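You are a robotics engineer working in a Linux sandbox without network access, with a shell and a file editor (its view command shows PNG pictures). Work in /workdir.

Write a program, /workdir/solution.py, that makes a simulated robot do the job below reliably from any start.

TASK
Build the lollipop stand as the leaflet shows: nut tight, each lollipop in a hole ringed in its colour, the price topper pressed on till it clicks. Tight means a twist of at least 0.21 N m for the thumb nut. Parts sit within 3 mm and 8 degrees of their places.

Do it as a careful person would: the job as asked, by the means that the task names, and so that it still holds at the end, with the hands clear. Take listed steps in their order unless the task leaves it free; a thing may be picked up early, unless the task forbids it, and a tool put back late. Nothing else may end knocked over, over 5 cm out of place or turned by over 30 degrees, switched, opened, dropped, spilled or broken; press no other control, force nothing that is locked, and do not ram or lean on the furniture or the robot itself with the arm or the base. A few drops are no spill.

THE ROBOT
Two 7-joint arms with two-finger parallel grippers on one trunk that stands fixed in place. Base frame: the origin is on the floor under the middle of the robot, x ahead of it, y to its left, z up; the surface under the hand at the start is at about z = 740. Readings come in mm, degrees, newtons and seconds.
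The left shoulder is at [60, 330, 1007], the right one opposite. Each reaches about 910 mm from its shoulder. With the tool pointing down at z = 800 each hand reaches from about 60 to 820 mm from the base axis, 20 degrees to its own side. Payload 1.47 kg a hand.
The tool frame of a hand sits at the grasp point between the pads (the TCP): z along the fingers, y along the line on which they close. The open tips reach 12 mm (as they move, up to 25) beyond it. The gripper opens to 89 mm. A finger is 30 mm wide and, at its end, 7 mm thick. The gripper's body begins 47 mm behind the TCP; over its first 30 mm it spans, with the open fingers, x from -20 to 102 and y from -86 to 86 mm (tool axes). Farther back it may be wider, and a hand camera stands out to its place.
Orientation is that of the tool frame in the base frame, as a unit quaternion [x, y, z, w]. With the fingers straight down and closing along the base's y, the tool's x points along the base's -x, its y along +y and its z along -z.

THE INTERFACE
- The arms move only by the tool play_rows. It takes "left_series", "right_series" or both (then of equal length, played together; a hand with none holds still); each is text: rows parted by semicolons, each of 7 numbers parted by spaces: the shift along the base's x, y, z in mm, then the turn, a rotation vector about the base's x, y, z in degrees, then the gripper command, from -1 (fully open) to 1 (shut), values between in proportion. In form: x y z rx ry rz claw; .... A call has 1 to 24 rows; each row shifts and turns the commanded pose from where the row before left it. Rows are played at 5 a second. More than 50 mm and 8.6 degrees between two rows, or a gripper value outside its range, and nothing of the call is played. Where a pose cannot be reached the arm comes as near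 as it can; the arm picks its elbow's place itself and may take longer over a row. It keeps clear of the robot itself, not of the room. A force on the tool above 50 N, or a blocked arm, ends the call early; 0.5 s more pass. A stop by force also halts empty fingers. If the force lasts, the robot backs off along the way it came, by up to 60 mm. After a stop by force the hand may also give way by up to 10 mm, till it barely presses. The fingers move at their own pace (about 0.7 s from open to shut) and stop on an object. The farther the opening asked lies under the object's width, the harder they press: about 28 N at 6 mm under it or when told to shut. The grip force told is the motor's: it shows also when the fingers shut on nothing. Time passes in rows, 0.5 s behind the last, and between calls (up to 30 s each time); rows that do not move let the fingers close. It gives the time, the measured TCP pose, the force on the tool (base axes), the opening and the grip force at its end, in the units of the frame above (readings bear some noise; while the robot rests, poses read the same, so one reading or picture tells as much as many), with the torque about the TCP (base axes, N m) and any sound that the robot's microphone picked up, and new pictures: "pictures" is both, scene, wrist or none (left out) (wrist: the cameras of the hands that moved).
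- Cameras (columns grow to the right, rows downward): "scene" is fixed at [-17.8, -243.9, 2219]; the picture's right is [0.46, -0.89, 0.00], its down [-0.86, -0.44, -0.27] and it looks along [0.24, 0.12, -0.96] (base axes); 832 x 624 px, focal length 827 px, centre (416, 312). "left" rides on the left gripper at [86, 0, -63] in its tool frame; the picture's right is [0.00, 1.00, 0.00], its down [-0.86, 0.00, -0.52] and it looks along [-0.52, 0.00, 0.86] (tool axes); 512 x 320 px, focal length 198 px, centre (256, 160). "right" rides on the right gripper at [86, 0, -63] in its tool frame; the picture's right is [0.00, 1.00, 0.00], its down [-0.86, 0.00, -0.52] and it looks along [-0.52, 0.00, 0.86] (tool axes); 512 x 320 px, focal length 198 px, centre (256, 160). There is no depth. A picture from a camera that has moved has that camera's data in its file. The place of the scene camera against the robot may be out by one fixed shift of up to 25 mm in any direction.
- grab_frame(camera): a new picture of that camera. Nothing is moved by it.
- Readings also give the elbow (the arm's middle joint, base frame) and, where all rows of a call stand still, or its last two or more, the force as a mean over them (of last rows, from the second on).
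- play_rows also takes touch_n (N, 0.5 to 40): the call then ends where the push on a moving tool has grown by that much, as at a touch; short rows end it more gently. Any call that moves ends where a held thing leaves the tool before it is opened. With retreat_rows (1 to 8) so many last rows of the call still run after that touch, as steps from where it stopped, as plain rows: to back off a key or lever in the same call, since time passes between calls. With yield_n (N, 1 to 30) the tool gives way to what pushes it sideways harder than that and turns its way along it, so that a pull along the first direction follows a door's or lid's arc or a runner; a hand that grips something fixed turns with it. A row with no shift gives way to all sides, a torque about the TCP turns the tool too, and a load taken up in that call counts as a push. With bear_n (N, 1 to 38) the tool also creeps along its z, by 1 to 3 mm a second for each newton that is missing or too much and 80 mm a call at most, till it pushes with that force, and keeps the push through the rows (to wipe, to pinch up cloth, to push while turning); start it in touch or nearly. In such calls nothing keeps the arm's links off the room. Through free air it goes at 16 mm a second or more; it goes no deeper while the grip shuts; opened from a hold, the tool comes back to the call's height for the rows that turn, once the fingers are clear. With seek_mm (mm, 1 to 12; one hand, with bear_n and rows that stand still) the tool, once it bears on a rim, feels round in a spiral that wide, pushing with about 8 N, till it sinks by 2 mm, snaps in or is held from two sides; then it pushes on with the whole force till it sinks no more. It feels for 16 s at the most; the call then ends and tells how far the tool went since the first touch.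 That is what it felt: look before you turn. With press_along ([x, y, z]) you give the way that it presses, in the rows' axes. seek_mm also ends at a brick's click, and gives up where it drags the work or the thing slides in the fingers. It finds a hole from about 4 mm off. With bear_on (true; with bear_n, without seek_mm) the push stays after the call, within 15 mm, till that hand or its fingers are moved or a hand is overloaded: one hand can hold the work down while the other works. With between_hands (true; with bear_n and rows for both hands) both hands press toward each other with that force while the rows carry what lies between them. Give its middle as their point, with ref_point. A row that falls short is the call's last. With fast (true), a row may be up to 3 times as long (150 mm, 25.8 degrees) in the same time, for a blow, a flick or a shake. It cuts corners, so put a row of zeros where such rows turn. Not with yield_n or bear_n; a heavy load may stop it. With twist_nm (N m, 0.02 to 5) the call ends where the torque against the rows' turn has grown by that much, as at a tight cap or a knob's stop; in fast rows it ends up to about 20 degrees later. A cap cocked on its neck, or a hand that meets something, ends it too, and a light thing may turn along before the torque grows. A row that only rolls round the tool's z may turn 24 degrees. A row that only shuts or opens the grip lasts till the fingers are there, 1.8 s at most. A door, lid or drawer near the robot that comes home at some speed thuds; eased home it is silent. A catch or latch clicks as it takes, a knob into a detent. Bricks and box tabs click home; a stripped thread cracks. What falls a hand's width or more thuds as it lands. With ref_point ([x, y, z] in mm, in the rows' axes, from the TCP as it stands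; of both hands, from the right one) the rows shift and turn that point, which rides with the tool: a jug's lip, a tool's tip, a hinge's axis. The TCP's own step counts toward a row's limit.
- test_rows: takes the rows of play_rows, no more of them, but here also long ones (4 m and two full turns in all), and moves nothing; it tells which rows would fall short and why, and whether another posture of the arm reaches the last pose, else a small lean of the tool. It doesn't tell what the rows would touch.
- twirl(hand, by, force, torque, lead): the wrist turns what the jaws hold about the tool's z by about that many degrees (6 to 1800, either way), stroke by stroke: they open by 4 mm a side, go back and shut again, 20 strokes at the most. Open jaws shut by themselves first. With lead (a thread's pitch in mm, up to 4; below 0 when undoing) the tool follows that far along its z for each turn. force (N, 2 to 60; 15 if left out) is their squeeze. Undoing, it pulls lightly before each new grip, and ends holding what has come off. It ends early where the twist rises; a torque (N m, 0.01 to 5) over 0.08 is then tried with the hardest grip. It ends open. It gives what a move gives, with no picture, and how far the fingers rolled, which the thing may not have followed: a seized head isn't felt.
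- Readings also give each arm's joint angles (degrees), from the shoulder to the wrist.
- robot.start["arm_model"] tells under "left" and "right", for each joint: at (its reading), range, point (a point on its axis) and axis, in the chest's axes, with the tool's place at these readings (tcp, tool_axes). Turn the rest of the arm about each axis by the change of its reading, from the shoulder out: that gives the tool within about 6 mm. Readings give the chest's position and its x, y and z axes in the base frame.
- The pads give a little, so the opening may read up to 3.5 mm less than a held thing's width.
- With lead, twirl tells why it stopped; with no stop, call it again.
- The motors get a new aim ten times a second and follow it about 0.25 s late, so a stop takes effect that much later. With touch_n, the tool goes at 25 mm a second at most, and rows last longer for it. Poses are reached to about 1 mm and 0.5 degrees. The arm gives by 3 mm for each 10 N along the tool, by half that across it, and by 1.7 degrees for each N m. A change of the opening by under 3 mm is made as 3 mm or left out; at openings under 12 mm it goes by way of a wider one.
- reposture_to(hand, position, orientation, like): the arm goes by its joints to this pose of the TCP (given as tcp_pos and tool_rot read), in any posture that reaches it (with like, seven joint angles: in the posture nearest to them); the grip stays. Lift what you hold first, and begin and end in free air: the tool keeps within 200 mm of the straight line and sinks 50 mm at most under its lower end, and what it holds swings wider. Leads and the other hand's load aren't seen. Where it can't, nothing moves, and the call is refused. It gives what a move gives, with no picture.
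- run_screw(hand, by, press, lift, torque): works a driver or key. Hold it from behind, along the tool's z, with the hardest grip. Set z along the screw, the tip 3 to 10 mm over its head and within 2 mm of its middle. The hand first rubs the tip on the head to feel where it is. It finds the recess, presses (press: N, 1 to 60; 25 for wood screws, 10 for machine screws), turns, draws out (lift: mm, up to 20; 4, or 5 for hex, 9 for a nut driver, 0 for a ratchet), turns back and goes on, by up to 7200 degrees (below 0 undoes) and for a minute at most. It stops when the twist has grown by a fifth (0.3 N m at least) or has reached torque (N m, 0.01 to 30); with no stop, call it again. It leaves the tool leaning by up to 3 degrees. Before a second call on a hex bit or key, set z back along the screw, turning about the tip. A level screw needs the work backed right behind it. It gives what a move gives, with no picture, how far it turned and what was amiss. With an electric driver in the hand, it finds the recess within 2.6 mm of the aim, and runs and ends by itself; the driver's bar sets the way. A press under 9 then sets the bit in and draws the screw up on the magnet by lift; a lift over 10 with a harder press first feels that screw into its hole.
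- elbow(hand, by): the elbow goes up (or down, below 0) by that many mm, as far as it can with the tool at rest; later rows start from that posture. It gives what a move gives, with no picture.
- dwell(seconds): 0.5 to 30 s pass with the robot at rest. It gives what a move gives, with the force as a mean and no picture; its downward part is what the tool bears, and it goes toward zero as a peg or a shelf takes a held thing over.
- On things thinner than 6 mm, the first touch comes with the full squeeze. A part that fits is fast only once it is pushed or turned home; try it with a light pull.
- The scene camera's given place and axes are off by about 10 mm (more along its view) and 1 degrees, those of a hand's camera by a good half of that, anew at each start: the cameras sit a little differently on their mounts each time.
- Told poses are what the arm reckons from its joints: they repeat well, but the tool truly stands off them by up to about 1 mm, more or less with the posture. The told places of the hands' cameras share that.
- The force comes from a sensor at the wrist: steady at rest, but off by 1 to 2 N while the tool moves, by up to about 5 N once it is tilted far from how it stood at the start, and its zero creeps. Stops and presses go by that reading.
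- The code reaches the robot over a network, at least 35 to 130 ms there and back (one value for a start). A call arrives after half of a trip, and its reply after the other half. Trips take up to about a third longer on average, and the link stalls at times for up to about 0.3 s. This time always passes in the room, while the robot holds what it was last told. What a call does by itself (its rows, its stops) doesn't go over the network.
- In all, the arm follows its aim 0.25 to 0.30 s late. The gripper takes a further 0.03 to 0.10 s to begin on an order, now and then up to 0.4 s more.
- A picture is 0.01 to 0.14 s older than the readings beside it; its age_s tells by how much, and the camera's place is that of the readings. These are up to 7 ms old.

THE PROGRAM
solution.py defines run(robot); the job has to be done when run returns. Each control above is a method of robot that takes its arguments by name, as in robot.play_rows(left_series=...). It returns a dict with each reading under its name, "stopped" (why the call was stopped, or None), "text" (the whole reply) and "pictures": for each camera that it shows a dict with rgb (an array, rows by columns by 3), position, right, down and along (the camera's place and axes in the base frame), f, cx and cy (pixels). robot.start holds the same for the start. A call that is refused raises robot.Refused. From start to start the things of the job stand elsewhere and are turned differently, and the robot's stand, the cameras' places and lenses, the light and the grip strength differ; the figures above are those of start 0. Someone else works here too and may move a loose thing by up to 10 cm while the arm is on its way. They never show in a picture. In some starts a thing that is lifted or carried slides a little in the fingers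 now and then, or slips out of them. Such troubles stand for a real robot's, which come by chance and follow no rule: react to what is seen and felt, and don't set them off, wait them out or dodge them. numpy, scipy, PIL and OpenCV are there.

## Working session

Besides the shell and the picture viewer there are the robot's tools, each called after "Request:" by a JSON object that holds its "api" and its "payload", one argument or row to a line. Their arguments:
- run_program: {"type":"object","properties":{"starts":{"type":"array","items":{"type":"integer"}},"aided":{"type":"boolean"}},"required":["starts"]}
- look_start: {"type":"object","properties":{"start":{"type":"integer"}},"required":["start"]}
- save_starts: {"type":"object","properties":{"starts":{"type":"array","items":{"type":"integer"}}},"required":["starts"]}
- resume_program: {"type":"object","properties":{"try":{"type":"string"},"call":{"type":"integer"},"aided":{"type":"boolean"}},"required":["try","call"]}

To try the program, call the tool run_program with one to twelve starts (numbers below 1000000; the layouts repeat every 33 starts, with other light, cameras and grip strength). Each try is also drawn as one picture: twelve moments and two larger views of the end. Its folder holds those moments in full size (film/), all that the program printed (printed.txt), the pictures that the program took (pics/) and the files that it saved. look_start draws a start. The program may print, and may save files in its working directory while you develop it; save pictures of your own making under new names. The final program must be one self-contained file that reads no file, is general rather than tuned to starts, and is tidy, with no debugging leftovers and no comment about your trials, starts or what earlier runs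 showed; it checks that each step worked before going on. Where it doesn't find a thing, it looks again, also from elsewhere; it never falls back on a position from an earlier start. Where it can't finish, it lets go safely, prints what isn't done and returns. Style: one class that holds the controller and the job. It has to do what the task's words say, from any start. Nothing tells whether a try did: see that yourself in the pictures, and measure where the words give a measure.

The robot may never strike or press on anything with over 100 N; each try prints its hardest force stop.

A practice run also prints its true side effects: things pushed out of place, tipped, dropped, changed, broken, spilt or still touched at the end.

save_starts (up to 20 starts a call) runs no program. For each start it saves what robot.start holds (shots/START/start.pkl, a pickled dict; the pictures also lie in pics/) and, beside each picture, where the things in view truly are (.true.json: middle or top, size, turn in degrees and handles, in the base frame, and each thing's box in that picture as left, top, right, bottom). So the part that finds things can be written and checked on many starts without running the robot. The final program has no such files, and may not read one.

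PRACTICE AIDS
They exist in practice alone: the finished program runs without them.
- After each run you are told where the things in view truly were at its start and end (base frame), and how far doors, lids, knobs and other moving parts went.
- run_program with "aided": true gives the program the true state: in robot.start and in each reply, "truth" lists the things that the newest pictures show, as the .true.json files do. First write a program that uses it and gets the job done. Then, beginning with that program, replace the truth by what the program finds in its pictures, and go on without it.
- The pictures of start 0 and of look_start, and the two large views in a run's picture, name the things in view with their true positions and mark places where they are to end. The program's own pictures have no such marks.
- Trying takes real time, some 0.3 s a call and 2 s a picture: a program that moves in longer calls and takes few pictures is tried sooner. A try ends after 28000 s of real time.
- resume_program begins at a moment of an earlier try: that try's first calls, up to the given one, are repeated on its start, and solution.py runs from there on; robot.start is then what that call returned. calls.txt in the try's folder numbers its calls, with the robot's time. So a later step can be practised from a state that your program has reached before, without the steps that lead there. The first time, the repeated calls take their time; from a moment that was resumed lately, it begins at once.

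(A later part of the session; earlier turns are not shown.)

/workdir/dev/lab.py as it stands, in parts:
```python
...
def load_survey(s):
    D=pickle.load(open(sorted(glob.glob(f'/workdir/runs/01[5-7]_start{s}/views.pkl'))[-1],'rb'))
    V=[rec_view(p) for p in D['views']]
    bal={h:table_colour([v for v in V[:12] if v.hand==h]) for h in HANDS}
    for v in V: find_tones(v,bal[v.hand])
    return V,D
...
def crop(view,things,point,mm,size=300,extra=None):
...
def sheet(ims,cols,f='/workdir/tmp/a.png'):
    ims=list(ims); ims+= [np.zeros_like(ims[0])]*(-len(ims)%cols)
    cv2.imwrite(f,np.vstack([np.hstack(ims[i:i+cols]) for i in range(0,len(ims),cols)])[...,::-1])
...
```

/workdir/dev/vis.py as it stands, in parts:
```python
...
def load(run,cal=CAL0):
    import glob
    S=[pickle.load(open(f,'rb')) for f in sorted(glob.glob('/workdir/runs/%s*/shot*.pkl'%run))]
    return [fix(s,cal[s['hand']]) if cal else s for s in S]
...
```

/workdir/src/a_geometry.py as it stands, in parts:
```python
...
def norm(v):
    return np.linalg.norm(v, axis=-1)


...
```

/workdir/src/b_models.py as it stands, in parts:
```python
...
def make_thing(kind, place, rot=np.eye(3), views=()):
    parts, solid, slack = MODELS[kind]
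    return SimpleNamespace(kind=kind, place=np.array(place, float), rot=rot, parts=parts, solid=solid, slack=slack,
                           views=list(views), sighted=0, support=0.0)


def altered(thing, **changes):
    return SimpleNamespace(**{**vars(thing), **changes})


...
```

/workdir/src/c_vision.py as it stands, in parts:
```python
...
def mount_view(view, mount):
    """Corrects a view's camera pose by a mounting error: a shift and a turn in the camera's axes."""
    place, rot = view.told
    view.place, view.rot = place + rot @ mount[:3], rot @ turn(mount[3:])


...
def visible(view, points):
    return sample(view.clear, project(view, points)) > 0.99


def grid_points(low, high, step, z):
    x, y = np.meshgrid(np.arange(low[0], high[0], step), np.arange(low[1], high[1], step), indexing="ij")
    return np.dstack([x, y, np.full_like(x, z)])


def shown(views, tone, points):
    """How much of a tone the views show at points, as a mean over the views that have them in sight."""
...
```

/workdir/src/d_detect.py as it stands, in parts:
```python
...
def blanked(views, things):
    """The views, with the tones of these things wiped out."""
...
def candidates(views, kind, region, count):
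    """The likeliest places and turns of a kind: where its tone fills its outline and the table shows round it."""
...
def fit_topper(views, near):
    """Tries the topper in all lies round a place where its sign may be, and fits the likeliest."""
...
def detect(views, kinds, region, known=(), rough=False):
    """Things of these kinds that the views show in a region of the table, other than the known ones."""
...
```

```bash
cd /workdir && cat src/m_motion.py dev/exp.py dev/lab.py tmp/d1.py solution.py
```

```text
class StandBuilder:
    """The controller of both arms, and the job."""

    def __init__(self, robot):
        self.robot = robot
        self.state = dict(robot.start)
        chest, chest_axes = np.array(self.state["chest position"]), np.array(self.state["chest axes"])
        self.arms = {h: arm_from_model(robot.start["arm_model"][h], chest, chest_axes) for h in HANDS}
        self.aim = {h: self.pose(h) for h in HANDS}
        self.gap = {h: FULL_GAP for h in HANDS}

    # ------------------------------------------------------------ controller

    def pose(self, hand):
        return np.array(self.state[f"{hand}_tcp_pos"]), Rotation.from_quat(self.state[f"{hand}_tool_rot"]).as_matrix()

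    def force(self, hand):
        return np.array(self.state[f"{hand}_ft_force"])

    def opening(self, hand):
        return self.state[f"{hand}_finger_gap"]

    def call(self, control, **options):
        reply = getattr(self.robot, control)(**options)
        self.state.update(reply)
        return reply

    def rows(self, hand, path, step, sweep):
        """Cuts a path of poses into rows of at most step mm and sweep degrees."""
        place, rot = self.aim[hand]
        claw = 1 - 2 * self.gap[hand] / FULL_GAP
        rows = []
        for to_place, to_rot in path:
            shift, spin = to_place - place, rotvec(to_rot @ rot.T)
            count = max(1, int(np.ceil(max(norm(shift) / step, norm(spin) / sweep))))
            rows += [np.r_[shift / count, spin / count, claw]] * count
            place, rot = to_place, to_rot
        return rows

    def play(self, paths, step=48.0, sweep=8.4, rest=0, pictures="none", **options):
        """Plays a path of poses for each hand named, and gives the last reply."""
        series = {h: self.rows(h, path, step, sweep) for h, path in paths.items()}
        length = max(len(rows) for rows in series.values()) + rest
        for rows in series.values():
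            rows += [np.r_[np.zeros(6), rows[-1][6]]] * (length - len(rows))
        for first in range(0, length, 24):
            texts = {f"{h}_series": "; ".join(" ".join(f"{v:.4f}" for v in row) for row in rows[first:first + 24])
                     for h, rows in series.items()}
            reply = self.call("play_rows", pictures=pictures if first + 24 >= length else "none", **texts, **options)
            if reply["stopped"]:
                break
        for hand, path in paths.items():
            place, rot = self.pose(hand)
            astray = norm(place - path[-1][0]) > 3 or norm(rotvec(rot @ path[-1][1].T)) > 2
            self.aim[hand] = (place, rot) if reply["stopped"] or astray or "bear_n" in options else path[-1]
        return reply

    def move(self, hand, place=None, rot=None, **options):
        """Moves a hand in a straight line."""
        goal = (self.aim[hand][0] if place is None else np.array(place, float),
                self.aim[hand][1] if rot is None else rot)
        return self.play({hand: [goal]}, **options)

    def shift(self, hand, by, **options):
        return self.move(hand, self.aim[hand][0] + by, **options)

    def grip(self, hand, gap, **options):
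        """Drives the fingers to an opening, and waits for them."""
        self.gap[hand] = float(np.clip(gap, 0, FULL_GAP))
        return self.move(hand, **options)

    def route(self, hand, place, rot, height=None):
        """A path to a pose, by way of a height, that turns the wrist the way round which its joints allow."""
        start, start_rot = self.aim[hand]
        arm = self.arms[hand]
        now = np.array(self.state[f"{hand}_joint angles"])
        blend = np.linspace(0, 1, 12)[:, None]
        between = forward(arm, np.radians(now + blend * (postures(arm, place, rot)[0] - now)))[1]
        yaws = np.unwrap([split_rotation(r)[1] for r in [start_rot, *between, rot]], period=360)
        lean_from, lean_to = split_rotation(start_rot)[0], split_rotation(rot)[0]
        lift = [p.copy() for p in (start, place)]
        if height is not None:
            for p in lift:
                p[2] = max(p[2], height)
        turning = np.hypot(yaws[-1] - yaws[0], norm(lean_to - lean_from))
        count = max(1, int(np.ceil(max(norm(lift[1] - lift[0]) / 47, turning / 8))))
        path = [(lift[0], start_rot)] if lift[0][2] > start[2] + 0.5 else []
        for s in np.linspace(0, 1, count + 1)[1:]:
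            lean, yaw = lean_from + s * (lean_to - lean_from), yaws[0] + s * (yaws[-1] - yaws[0])
            path.append((lift[0] + s * (lift[1] - lift[0]), turn(lean) @ tool_axes(yaw)))
        return path + ([(place, rot)] if lift[1][2] > place[2] + 0.5 else [])

    def go(self, hand, place, rot, height=None, **options):
        return self.play({hand: self.route(hand, np.array(place, float), rot, height)}, **options)
import pickle,sys
exec(open('/workdir/src/a_geometry.py').read()); exec(open('/workdir/src/m_motion.py').read())
np.set_printoptions(precision=2,suppress=True,linewidth=170)
class X(StandBuilder):
    n=0
    def __init__(s,robot):
        if 'arm_model' not in robot.start:
            robot.start['arm_model']=pickle.load(open('/workdir/shots/0/start.pkl','rb'))['arm_model']
        super().__init__(robot)
    def log(s,h,tag=''):
        t=s.state['text'].split('\n'); extra=[l for l in t if not l.startswith(('left_','right_','chest','t:','left joints','right joints','pictures'))]
        print('%-9s'%tag,s.state['t'],h[0],s.state[h+'_tcp_pos'],np.round(s.state[h+'_joint angles']).astype(int).tolist(),'gap',s.state[h+'_finger_gap'],'F',s.state[h+'_ft_force'],'M',s.state[h+'_moment'],extra or '')
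    def shot(s,h,tag=''):
        r=s.move(h,pictures='wrist'); s.n+=1
        rec=dict(r['pictures'][h]); rec['st']={k:v for k,v in s.state.items() if k not in('pictures','truth','arm_model')}; rec['tag']=tag; rec['hand']=h
        pickle.dump(rec,open('shot%03d.pkl'%s.n,'wb'))
    def trim(s,h,p):
        for k in range(3):
            s.move(h); e=np.array(p)-s.pose(h)[0]
            if norm(e[:2])<0.3: break
            s.shift(h,e*0.8)
import pickle,glob,time,sys
for _f in sorted(glob.glob('/workdir/src/[a-l]_*.py')): exec(compile(open(_f).read(),_f,'exec'))
np.set_printoptions(precision=2,suppress=True,linewidth=170)
def rec_view(p):
    h=p['hand']; st=p['st']
    return make_view(p,h,(np.array(st[h+'_tcp_pos']),Rotation.from_quat(st[h+'_tool_rot']).as_matrix()),st[h+'_finger_gap'])
def load_survey(s):
    D=pickle.load(open(sorted(glob.glob(f'/workdir/runs/01[5-7]_start{s}/views.pkl'))[-1],'rb'))
    V=[rec_view(p) for p in D['views']]
    bal={h:table_colour([v for v in V[:12] if v.hand==h]) for h in HANDS}
    for v in V: find_tones(v,bal[v.hand])
    return V,D
def draw(view,things,scale=1,extra=None):
    im=cv2.resize(view.rgb.clip(0,255).astype(np.uint8),None,fx=scale,fy=scale,interpolation=cv2.INTER_CUBIC)
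    for t in things:
        for tone,pts,out in outline(view,t):
            for q in ((project(view,pts)+0.5)*scale-0.5):
                if 0<=q[0]<im.shape[1]-1 and 0<=q[1]<im.shape[0]-1: im[int(round(q[1])),int(round(q[0]))]=(0,0,255)
        if getattr(t,'kind','') in ('red','green','yellow'):
            a,b=((project(view,t.place+np.outer([60,82.5],t.rot[:,2]))+0.5)*scale-0.5).round().astype(int)
            cv2.line(im,tuple(map(int,a)),tuple(map(int,b)),(255,0,255),1)
    if extra is not None:
        for q in ((project(view,extra)+0.5)*scale-0.5):
            if 0<=q[0]<im.shape[1]-1 and 0<=q[1]<im.shape[0]-1: im[int(round(q[1])),int(round(q[0]))]=(255,0,255)
    return im
def crop(view,things,point,mm,size=300,extra=None):
    c=project(view,point); d=((point-view.place)@view.rot)[2]; sc=size/(2*mm*view.f/d)
    M=np.array([[sc,0,size/2-sc*c[0]],[0,sc,size/2-sc*c[1]]]); im=cv2.warpAffine(view.rgb,M,(size,size),flags=cv2.INTER_CUBIC).clip(0,255).astype(np.uint8)
    def dots(P,col):
        for q in project(view,P)*sc+M[:,2]:
            if 0<=q[0]<size-1 and 0<=q[1]<size-1: im[int(q[1]):int(q[1])+2,int(q[0]):int(q[0])+2]=col
    for t in things:
        for tone,pts,out in outline(view,t): dots(pts,(0,0,255))
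        if getattr(t,'kind','') in ('red','green','yellow'): dots(t.place+np.outer([30,45,60,82.5],t.rot[:,2]),(255,0,255))
    if extra is not None: dots(extra,(0,255,255))
    return im
def sheet(ims,cols,f='/workdir/tmp/a.png'):
    ims=list(ims); ims+= [np.zeros_like(ims[0])]*(-len(ims)%cols)
    cv2.imwrite(f,np.vstack([np.hstack(ims[i:i+cols]) for i in range(0,len(ims),cols)])[...,::-1])
def edge_cost(views,t,reach=3):
    E=[];n=0
    for v in views:
        for part,p,o in outline(v,t):
            ok=visible(v,p)
            if ok.sum()<3: continue
            off,good,sl=find_edges(v,part.tone,p[ok],o[ok],reach); E.append(off[good]/norm(sl[good]))
    return np.concatenate(E)
def solve_dims(views,t,build,d,refit,reach=4,n=6):
    d=np.array(d,float)
    def cost(d):
        t.parts=build(d); e=edge_cost(views,t,reach); return np.mean(np.log1p((e/0.8)**2))
    from scipy.optimize import minimize
    for it in range(n):
        d=minimize(cost,d,method='Nelder-Mead',options=dict(maxfev=25*len(d),initial_simplex=np.vstack([d,d+1.5*np.eye(len(d))]))).x
        c=cost(d); refit()
    return d,c
CAL0={'left':np.array([-1.09,2.97,12.08,.624,-.082,.589]),'right':np.array([2.8,1.6,5.35,.11,-.353,.275])}
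def load_shots(run):
    V=[]
    for f in sorted(glob.glob('/workdir/runs/%s*/shot*.pkl'%run)):
        p=pickle.load(open(f,'rb')); v=rec_view(p); v.tag=p['tag']; mount_view(v,CAL0[v.hand]); V.append(v)
    for h in HANDS:
        W=[v for v in V if v.hand==h]
        if W:
            bal=table_colour(W)
            for v in W: find_tones(v,bal)
    return V
def found_pts(v,t,reach=3):
    E=[]
    for part,p,o in outline(v,t):
        ok=visible(v,p)
        if ok.sum()<3: continue
        off,good,sl=find_edges(v,part.tone,p[ok],o[ok],reach); n=sl.copy(); sc=norm(n[:,:2]); n[:,2]=0
        E.append((p[ok]+(off/sc**2)[:,None]*n@v.rot.T)[good])
    return np.concatenate(E) if E else None
VERBOSE=False
def survey(V):
    m={h:np.zeros(6) for h in HANDS}
    big=detect(V,('foot','large tier','block'),WHOLE_TABLE,rough=True)
    for t in big: t.views=V
    fit(big,(14,8,5,3,2),m)
    T=big+detect(V,[k for k in SEARCH],WHOLE_TABLE,big)
    fit([t for t in T if t.kind not in('leaflet','topper')],(3,2),m)
    return T,m
def compare(T,truth):
    out=[]; seen=set()
    for t in truth:
        k={'stand foot':'foot','thumb nut':'nut','price topper':'topper'}.get(t['name'],t['name'].replace(' lollipop','')); c=vec(*t['centre'])
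        P=[x.place+35*x.rot[:,2] if k in COLOURS else x.place+UP*t['size'][2]/2 for x in T if x.kind==k]
        if not P: out.append((k,'MISSING')); continue
        i=np.argmin(norm(np.array(P)-c)); e=P[i]-c
        if norm(e)>2.2: out.append((k,c.astype(int).tolist(),e.round(1).tolist()))
    return out
exec(open('/workdir/dev/lab.py').read())
VERBOSE=len(sys.argv)==2
for s in map(int,sys.argv[1:]):
    t0=time.time(); V,D=load_survey(s); T,m=survey(V[:12])
    miss={k:COUNTS[k]-sum(t.kind==k for t in T) for k in COUNTS}
    print(s,'%.1fs'%(time.time()-t0),{k:v for k,v in miss.items() if v},compare(T,D['truth']),'min sup',min((round(t.support,2),t.kind) for t in T if t.kind!='leaflet'),'stick',min(round(t.stick,2) for t in T if t.kind in COLOURS))
    pickle.dump(([(t.kind,t.place,t.rot) for t in T],m),open(f'/workdir/tmp/world{s}.pkl','wb'))
if VERBOSE: sheet([draw(V[k],T,1.5) for k in (1,3,9,10)],2)
exec(open('/workdir/dev/exp.py').read())
def run(robot):
    b=X(robot); V=[]; T={}
    def keep(r,hs):
        for t in r.get('truth',[]): T[(t['name'],tuple(t['centre']))]=t
        for h in hs:
            rec=dict(r['pictures'][h]); rec['st']={k:v for k,v in b.state.items() if k not in('pictures','truth','arm_model')}; rec['hand']=h; V.append(rec)
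    keep(robot.start,[])
    for x,roll,ys in ((470,235,(100,290,480)),(570,120,(560,370,180))):
        for y in ys:
            paths={}
            for h in HANDS:
                p=vec(x,y if h=='left' else y-600,1010)
                paths[h]=b.route(h,p,tool_axes(roll,-31),1010)
            keep(b.play(paths,rest=1,pictures='wrist'),HANDS)
    b.go('right',vec(380,-450,1020),tool_axes(180))
    c=[vec(*t['centre']) for t in T.values() if t['name']=='stand foot'][-1]
    az=azimuth(c-b.arms['left'].points[0])
    for d in (100,130,230,260):
        R=tool_axes(az+d,0); p=vec(c[0],c[1],950)-20*heading(az+d)
        keep(b.go('left',p,R,950,rest=1,pictures='wrist'),['left'])
    pickle.dump(dict(views=V,truth=list(T.values()),arm_model=robot.start['arm_model']),open('views.pkl','wb'))
```

```bash
cd /workdir && (python tmp/d1.py 33 34 35 36 37 38 > tmp/o1.txt 2>&1 & python tmp/d1.py 39 40 41 42 43 > tmp/o2.txt 2>&1; wait); cat tmp/o1.txt tmp/o2.txt
```

```text
33 9.5s {} [('red', [489, -458, 748], [-0.3, -1.7, -2.2]), ('red', [361, -241, 748], [-0.8, -0.6, -2.1]), ('red', [735, -308, 748], [0.6, -2.7, -2.6]), ('green', [461, -234, 748], [-0.4, -0.8, -2.8]), ('green', [537, -255, 748], [0.0, -1.0, -2.1]), ('green', [317, -412, 751], [-4.1, -2.7, -6.7]), ('green', [623, 4, 748], [0.5, -1.0, -3.8]), ('yellow', [583, -423, 748], [0.3, -1.9, -2.0])] min sup (np.float64(0.59), 'red') stick 0.24
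34 9.9s {'topper': 1, 'green': 1} [('red', [583, -103, 748], [0.1, 0.7, -2.5]), ('green', [428, -388, 769], [-124.9, 135.8, -22.8]), ('yellow', [599, -460, 748], [-57.4, -0.5, -1.5]), ('yellow', [615, -272, 748], [0.0, 0.1, -2.6]), ('yellow', [302, -409, 748], [-0.7, 0.1, -2.5])] min sup (np.float64(0.66), 'green') stick 0.1
35 11.6s {} [('red', [547, -50, 748], [0.3, 0.6, -2.4]), ('red', [435, -257, 748], [-0.5, 0.9, -2.3]), ('red', [634, -176, 748], [0.5, 0.7, -4.6]), ('green', [550, -245, 748], [-0.9, 0.8, -2.4]), ('green', [692, -133, 748], [-0.1, -0.7, -2.2]), ('green', [717, -353, 748], [0.4, 0.1, -4.3]), ('yellow', [646, -421, 748], [0.1, 0.1, -2.8]), ('yellow', [435, -80, 748], [-0.7, 0.2, -2.3]), ('foot', [642, 128, 828], [-63.1, -71.4, -0.0]), ('yellow', [556, -105, 748], [0.2, 0.2, -2.6])] min sup (np.float64(0.58), 'red') stick 0.33
36 10.8s {} [('spacer', [879, 308, 751], [-2.4, 0.1, -0.0]), ('red', [492, -227, 748], [-0.0, 0.6, -3.0]), ('red', [776, -330, 748], [-0.6, 0.8, -2.6]), ('red', [636, -481, 748], [0.6, 0.3, -4.3]), ('green', [481, -309, 748], [0.8, 0.9, -3.0]), ('green', [366, -489, 748], [-0.7, -0.4, -2.9]), ('yellow', [471, -507, 748], [-0.5, -2.0, -5.4])] min sup (np.float64(0.6), 'green') stick 0.33
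37 10.2s {} [('red', [314, -377, 741], [-1.6, -0.8, -3.5]), ('red', [701, -454, 748], [0.6, -0.8, -3.0]), ('red', [759, -404, 748], [1.1, 0.3, -3.4]), ('green', [498, -501, 748], [-0.5, -1.3, -4.9]), ('green', [369, -220, 748], [-1.1, -0.3, -2.4]), ('green', [405, -455, 748], [-0.3, -2.1, -4.2]), ('green', [340, -415, 747], [-1.1, -0.7, -2.0]), ('yellow', [498, -230, 748], [-0.5, 0.5, -2.7]), ('yellow', [476, -302, 748], [0.1, -0.0, -2.9]), ('foot', [566, -36, 828], [-57.1, -24.9, -0.0])] min sup (np.float64(0.46), 'yellow') stick 0.39
38 9.8s {} [('red', [220, -200, 742], [-0.2, -1.5, -3.0]), ('red', [296, -167, 748], [-1.5, -0.5, -3.0]), ('red', [405, 52, 748], [-0.0, -0.3, -2.2]), ('red', [652, -369, 748], [0.5, -1.4, -2.6]), ('green', [486, -376, 748], [-0.8, -1.0, -3.0]), ('green', [702, -145, 748], [0.6, 0.3, -2.6]), ('green', [594, -389, 759], [-0.6, 0.4, 2.9]), ('yellow', [613, -152, 748], [0.4, 0.1, -2.8]), ('yellow', [539, -404, 748], [0.1, -0.8, -2.9])] min sup (np.float64(0.59), 'green') stick 0.3
39 9.9s {'topper': 1} [('red', [554, -209, 755], [-0.3, -0.4, -4.3]), ('red', [641, -217, 748], [-0.1, -0.4, -2.9]), ('red', [729, -526, 748], [0.8, -1.6, -4.8]), ('green', [496, -361, 748], [0.8, -0.8, -2.2]), ('green', [437, -227, 748], [-0.5, -0.4, -4.0]), ('green', [381, -333, 748], [-0.4, 0.3, -2.7]), ('yellow', [622, -345, 748], [-0.2, -0.0, -3.3]), ('yellow', [705, -369, 748], [0.1, -0.3, -3.0])] min sup (np.float64(0.61), 'red') stick 0.29
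40 10.1s {'topper': 1} [('red', [535, -246, 748], [-1.3, -0.1, -2.2]), ('red', [536, -276, 748], [-1.0, 0.2, -2.6]), ('red', [697, -322, 748], [0.9, 0.4, -3.0]), ('green', [309, -485, 748], [-2.2, -1.5, -3.7]), ('yellow', [284, -325, 748], [15.7, -88.5, 0.4]), ('yellow', [662, -247, 748], [-0.1, 0.8, -3.3])] min sup (np.float64(0.58), 'red') stick 0.11
41 11.1s {} [('red', [448, -98, 748], [0.7, -1.2, -2.0]), ('red', [648, -74, 748], [0.2, -1.2, -2.2]), ('red', [586, -288, 748], [0.1, -1.0, -2.7]), ('green', [440, -304, 748], [0.1, -0.8, -2.9]), ('yellow', [261, -107, 748], [-0.9, -1.1, -2.5])] min sup (np.float64(0.62), 'green') stick 0.34
42 10.1s {} [('red', [350, 150, 748], [-0.8, -1.0, -2.8]), ('red', [324, -83, 748], [-1.0, 0.5, -2.2]), ('red', [333, -3, 748], [-1.5, -0.1, -2.7]), ('green', [550, -274, 748], [-0.8, 1.3, -5.0]), ('green', [576, -314, 748], [0.1, 0.3, -4.6]), ('green', [646, -96, 748], [-0.2, -0.5, -2.2]), ('yellow', [297, 186, 748], [-1.4, 0.6, -2.4]), ('yellow', [284, -278, 748], [-1.1, -0.2, -2.3]), ('yellow', [657, -228, 748], [-1.5, -1.3, -2.6])] min sup (np.float64(0.54), 'green') stick 0.27
43 10.5s {'yellow': 1} [('red', [621, 10, 748], [0.6, -1.7, -1.6]), ('red', [699, -250, 748], [-0.1, -0.1, -2.6]), ('red', [402, -304, 748], [-1.3, -0.9, -3.8]), ('green', [497, -361, 748], [-1.3, 0.1, -4.6]), ('green', [571, -364, 748], [-0.7, -0.8, -3.4]), ('yellow', [730, -320, 748], [-0.8, -0.5, -2.0]), ('yellow', [460, -299, 764], [-200.9, 49.0, -19.0])] min sup (np.float64(0.56), 'red') stick 0.31
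```

View /workdir/start0/pics/000_scene.png

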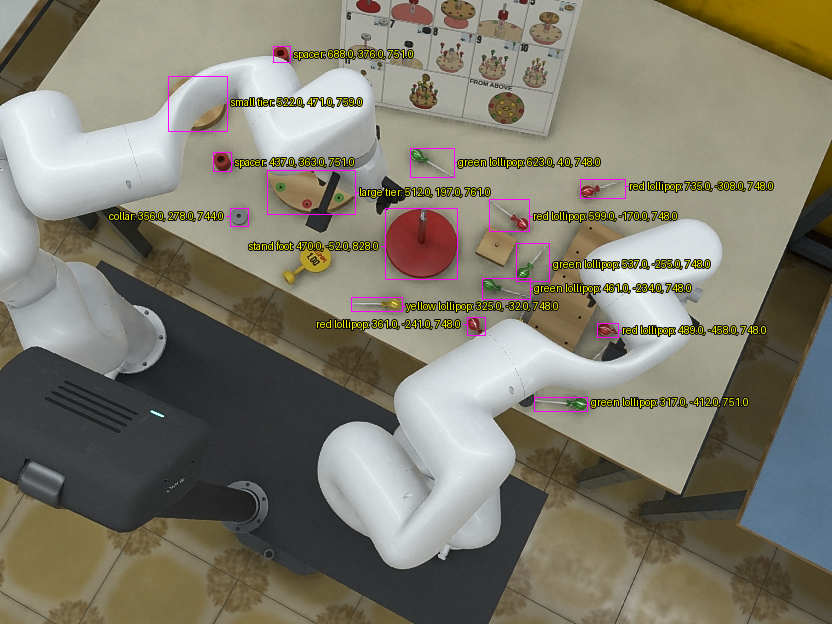

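```bash
cd /workdir && cat > tmp/d2.py <<'E'
exec(open('/workdir/dev/lab.py').read())
ims=[]
for a in sys.argv[1:]:
    s,x,y,z=map(int,a.split(','))
    V,D=load_survey(s); W,m=pickle.load(open(f'tmp/world{s}.pkl','rb'))
    for v in V: mount_view(v,m[v.hand])
    T=[make_thing(*w) for w in W]; p=vec(x,y,z)
    U=sorted([v for v in V[:12] if visible(v,p[None])[0]],key=lambda v:norm(v.place-p))[:4]
    U+= [U[-1]]*(4-len(U))
    ims+=[crop(v,T,p,85,300) for v in U]
sheet(ims,4)
E
python - <<'E'
exec(open('/workdir/dev/lab.py').read())
for s in (34,39,40):
    V,D=load_survey(s); W,m=pickle.load(open(f'tmp/world{s}.pkl','rb'))
    for v in V: mount_view(v,m[v.hand])
    T=[make_thing(*w) for w in W]
    VERBOSE=True
    print(s,candidates(blanked(V[:12],[t for t in T if t.kind not in COLOURS]),'topper',WHOLE_TABLE,4))
    detect(V[:12],['topper'],WHOLE_TABLE,[t for t in T if t.kind not in COLOURS])
E
```

```text
34 [(array([ 272.5, -395. ,  746. ]), 0.0), (array([380., 115., 746.]), 0.0), (array([ 910., -675.,  746.]), 0.0), (array([962.5, 775. , 746. ]), 0.0)]
    topper [ 844. -652.  791.] 0.37 103 0
    topper [911. 750. 786.] 0.35 97 0
    topper [ 298. -366.  772.] 0.24 458 0
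    topper [317.  99. 745.] 0.19 857 0
39 [(array([ 452.5, -580. ,  746. ]), 0.0), (array([ 532.5, -542.5,  746. ]), 0.0), (array([ 650. , -337.5,  746. ]), 0.0), (array([ 445., -175.,  746.]), 0.0)]
    topper [ 467. -543.  786.] 0.27 466 0
    topper [ 677. -382.  741.] 0.25 647 0
    topper [ 445. -578.  753.] 0.24 372 0
    topper [ 518. -170.  737.] 0.21 846 0
40 [(array([ 432.5, -480. ,  760. ]), 0.0), (array([962.5, 772.5, 760. ]), 0.0), (array([ 267.5, -430. ,  746. ]), 0.0), (array([ 402.5, -170. ,  746. ]), 0.0)]
    topper [ 299. -413.  772.] 0.34 300 0
    topper [912. 745. 779.] 0.28 111 0
    topper [ 434. -401.  780.] 0.27 561 0
    topper [ 426. -138.  788.] 0.17 720 0
```

```bash
cd /workdir && python tmp/d2.py 34,290,-395,750 34,428,-388,769 39,470,-560,750 40,280,-400,750 43,460,-299,764
```

```text
(no output)
```

View /workdir/tmp/a.png

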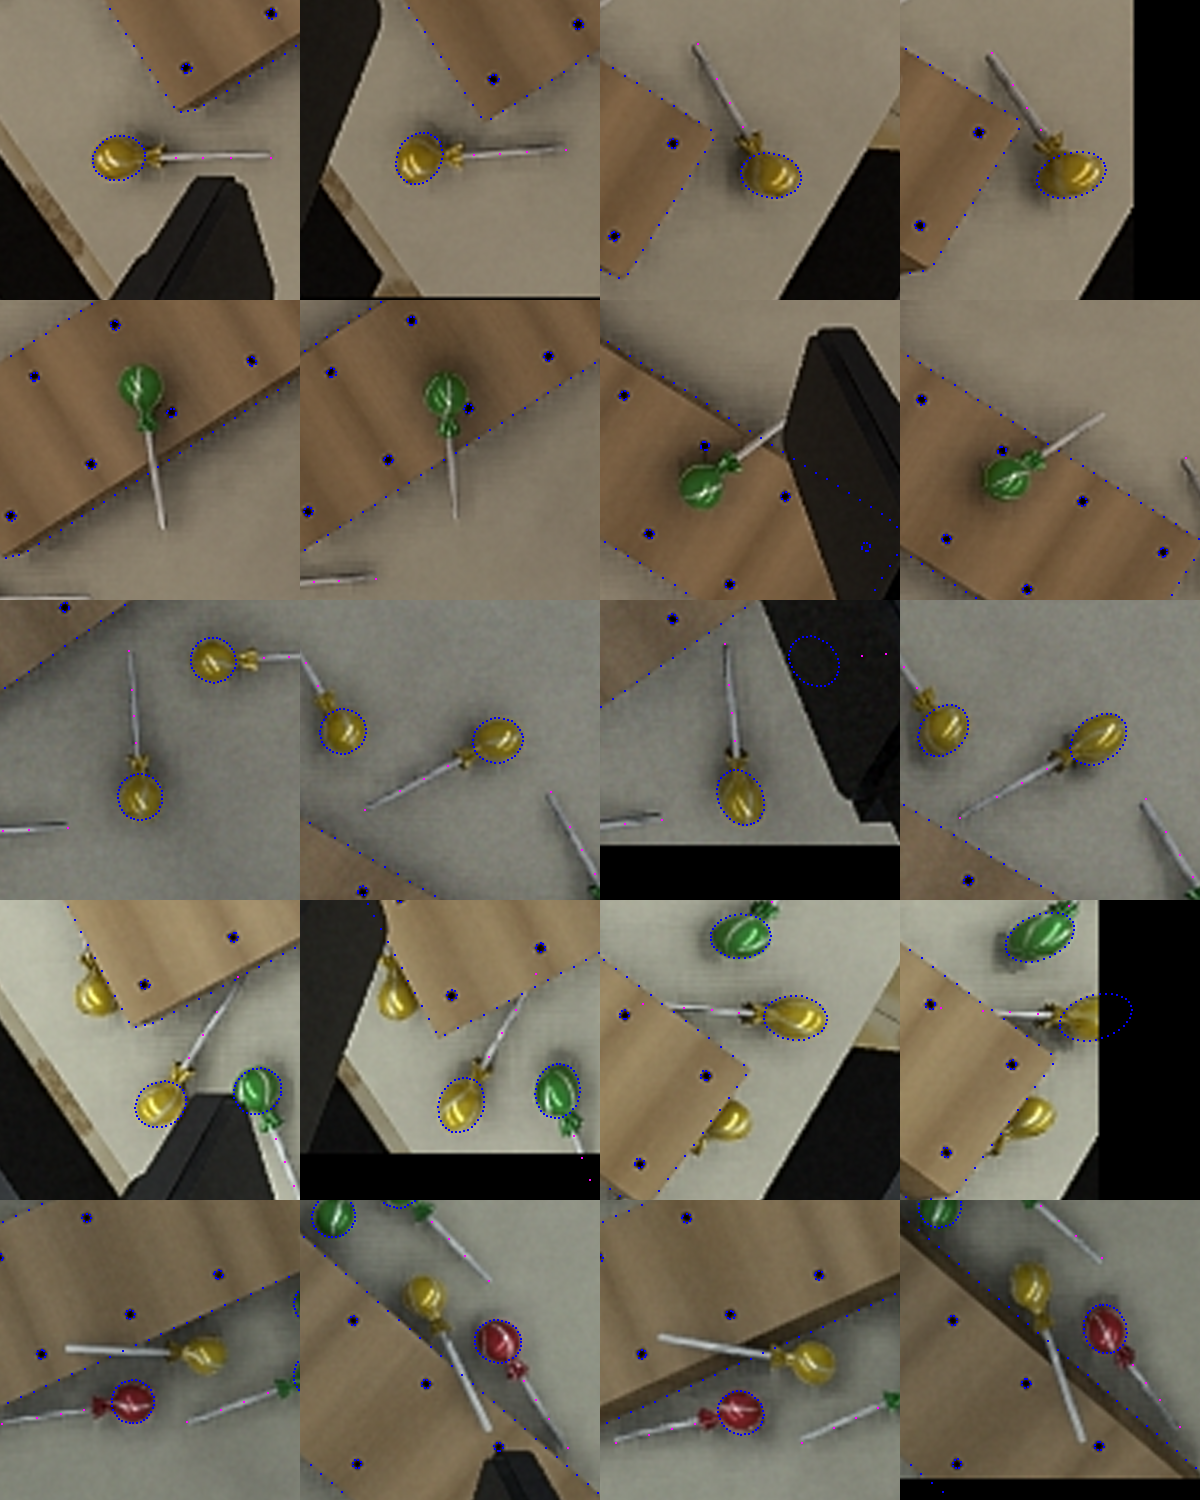

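```bash
cd /workdir && python - <<'E'
import cv2,numpy as np
ims=[cv2.imread(f'shots/{s}/pics/000_scene.png') for s in (1,6,7)]
import glob
print(glob.glob('shots/1/pics/*'))
cv2.imwrite('tmp/a.png',np.hstack([im[0:480,100:780] for im in ims]))
E
```

```text
['shots/1/pics/000_scene.png', 'shots/1/pics/000_left.json', 'shots/1/pics/000_left.png', 'shots/1/pics/000_scene.json', 'shots/1/pics/000_scene.true.json', 'shots/1/pics/000_right.true.json', 'shots/1/pics/000_right.png', 'shots/1/pics/000_left.true.json', 'shots/1/pics/000_right.json']
```

View /workdir/tmp/a.png

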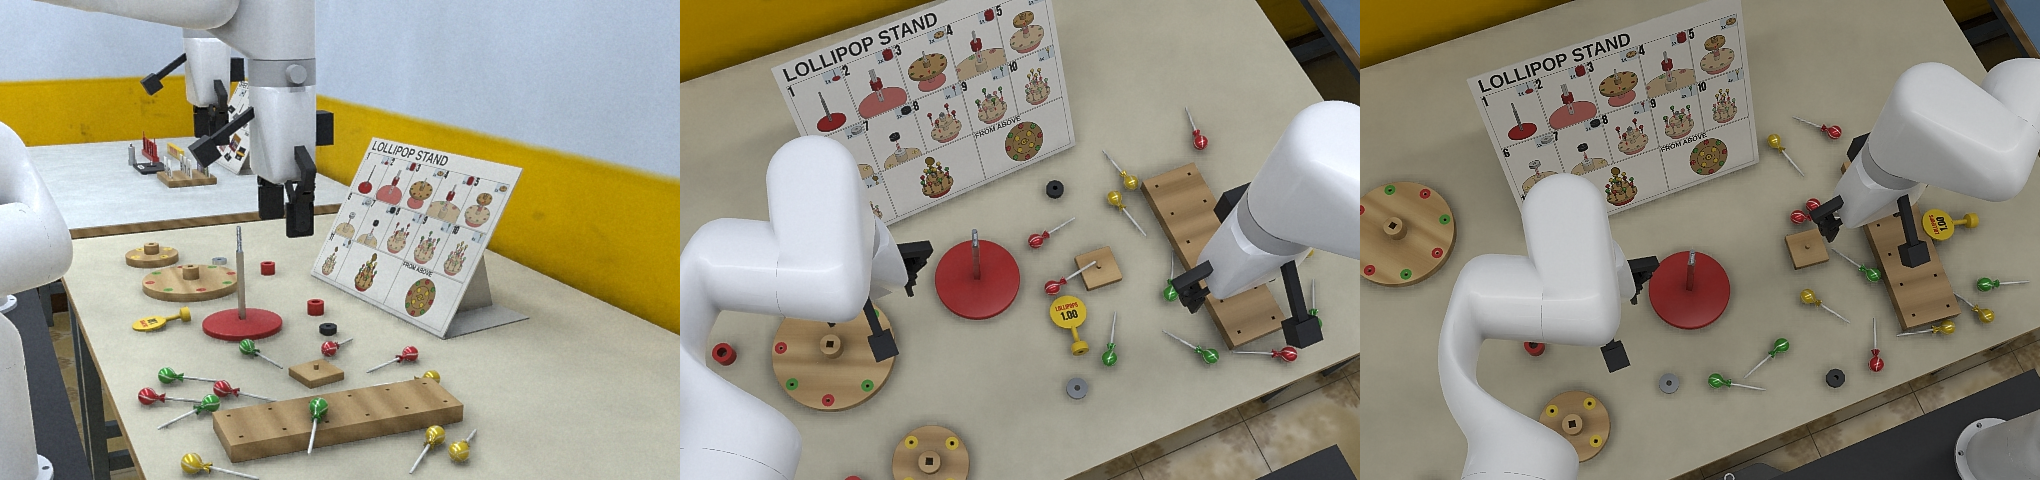

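```bash
cd /workdir && python - <<'E'
exec(open('/workdir/dev/lab.py').read())
ims=[]
for s,k in ((34,'green'),(43,'yellow'),(40,'yellow')):
    V,D=load_survey(s); W,m=pickle.load(open(f'tmp/world{s}.pkl','rb'))
    for v in V: mount_view(v,m[v.hand])
    T=[make_thing(*w) for w in W]
    VERBOSE=True
    print(s)
    detect(V[:12],[k],WHOLE_TABLE,[t for t in T if t.kind not in COLOURS])
    if s==34:
        t=fit_topper([v for v in V[:12] if visible(v,vec(380,115,745)[None])[0]],vec(380,115,745))
        U=sorted(t.views,key=lambda v:norm(v.place-t.place))[:4]
        ims+=[crop(v,[t],vec(360,110,745),70,300) for v in U]
        for v in U:
            w=altered(v,rgb=np.dstack([v.tones['yellow']*255]*3)); ims.append(crop(w,[],vec(360,110,745),70,300))
sheet(ims,4)
E
```

```text
34
    green [ 303. -128.  752.] 0.75 144 0.5
    green [443. -68. 752.] 0.72 252 0.42
    green [ 337. -242.  752.] 0.67 171 0.34
43
    yellow [ 258. -284.  752.] 0.75 103 0.33
    yellow [ 704. -296.  752.] 0.72 216 0.35
    yellow [390.  39. 752.] 0.6 238 0.45
    yellow [885. 860. 765.] 0.32 31 0.2
    yellow [810. 860. 764.] 0.17 29 0.18
    yellow [834. 861. 764.] 0.17 36 0.19
    yellow [862. 860. 764.] 0.14 36 0.22
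40
    yellow [ 270. -428.  752.] 0.79 98 0.32
    yellow [ 429. -486.  752.] 0.76 166 0.11
    yellow [ 409. -168.  752.] 0.75 216 0.37
    yellow [ 694. -236.  752.] 0.71 178 0.42
```

View /workdir/tmp/a.png

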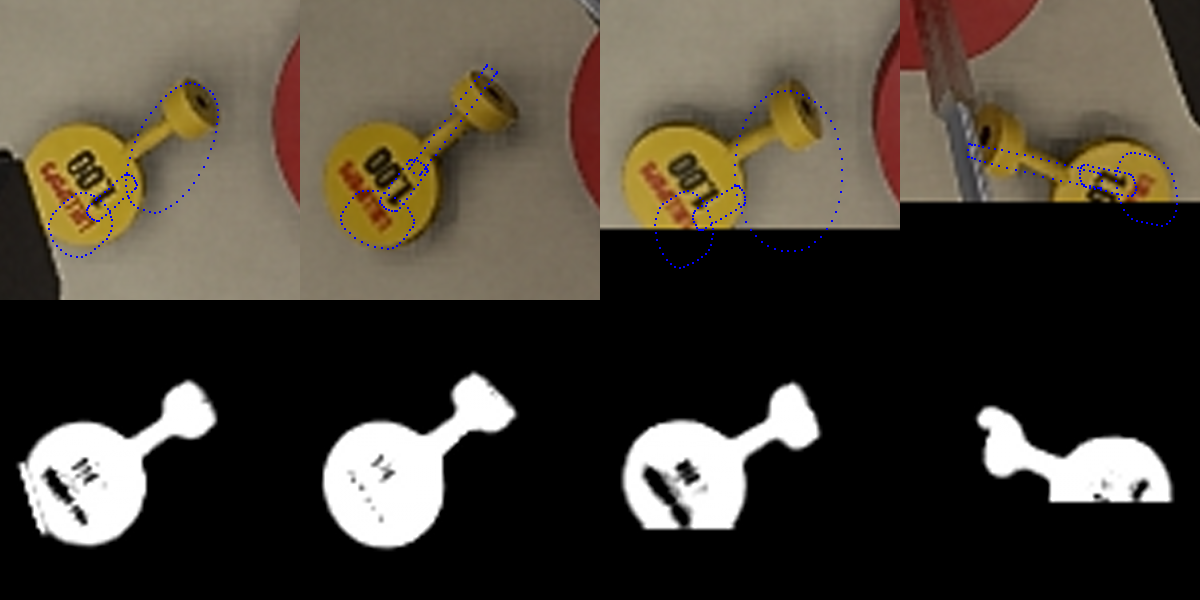

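```bash
cd /workdir && python - <<'E'
exec(open('/workdir/dev/lab.py').read())
ims=[]
for s,k,p in ((34,'green',vec(450,-410,776)),(43,'yellow',vec(490,-300,753)),(40,'yellow',vec(275,-355,753))):
    V,D=load_survey(s); W,m=pickle.load(open(f'tmp/world{s}.pkl','rb'))
    for v in V: mount_view(v,m[v.hand])
    T=[make_thing(*w) for w in W]
    F=blanked(V[:12],[t for t in T if t.kind not in COLOURS])
    for views in (V[:12],F):
        g=grid_points(p-100,p+100,200/300,p[2]); ims.append(np.dstack([shown(views,k,g)*255]*3).astype(np.uint8))
    print([(v.hand,visible(v,p[None])[0]) for v in V[:12]])
sheet(ims,6)
E
```

```text
[('left', np.False_), ('right', np.True_), ('left', np.False_), ('right', np.True_), ('left', np.False_), ('right', np.False_), ('left', np.False_), ('right', np.True_), ('left', np.False_), ('right', np.True_), ('left', np.False_), ('right', np.True_)]
[('left', np.False_), ('right', np.True_), ('left', np.False_), ('right', np.True_), ('left', np.False_), ('right', np.True_), ('left', np.False_), ('right', np.True_), ('left', np.False_), ('right', np.True_), ('left', np.False_), ('right', np.True_)]
[('left', np.False_), ('right', np.True_), ('left', np.False_), ('right', np.True_), ('left', np.False_), ('right', np.False_), ('left', np.False_), ('right', np.True_), ('left', np.False_), ('right', np.True_), ('left', np.False_), ('right', np.False_)]
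```

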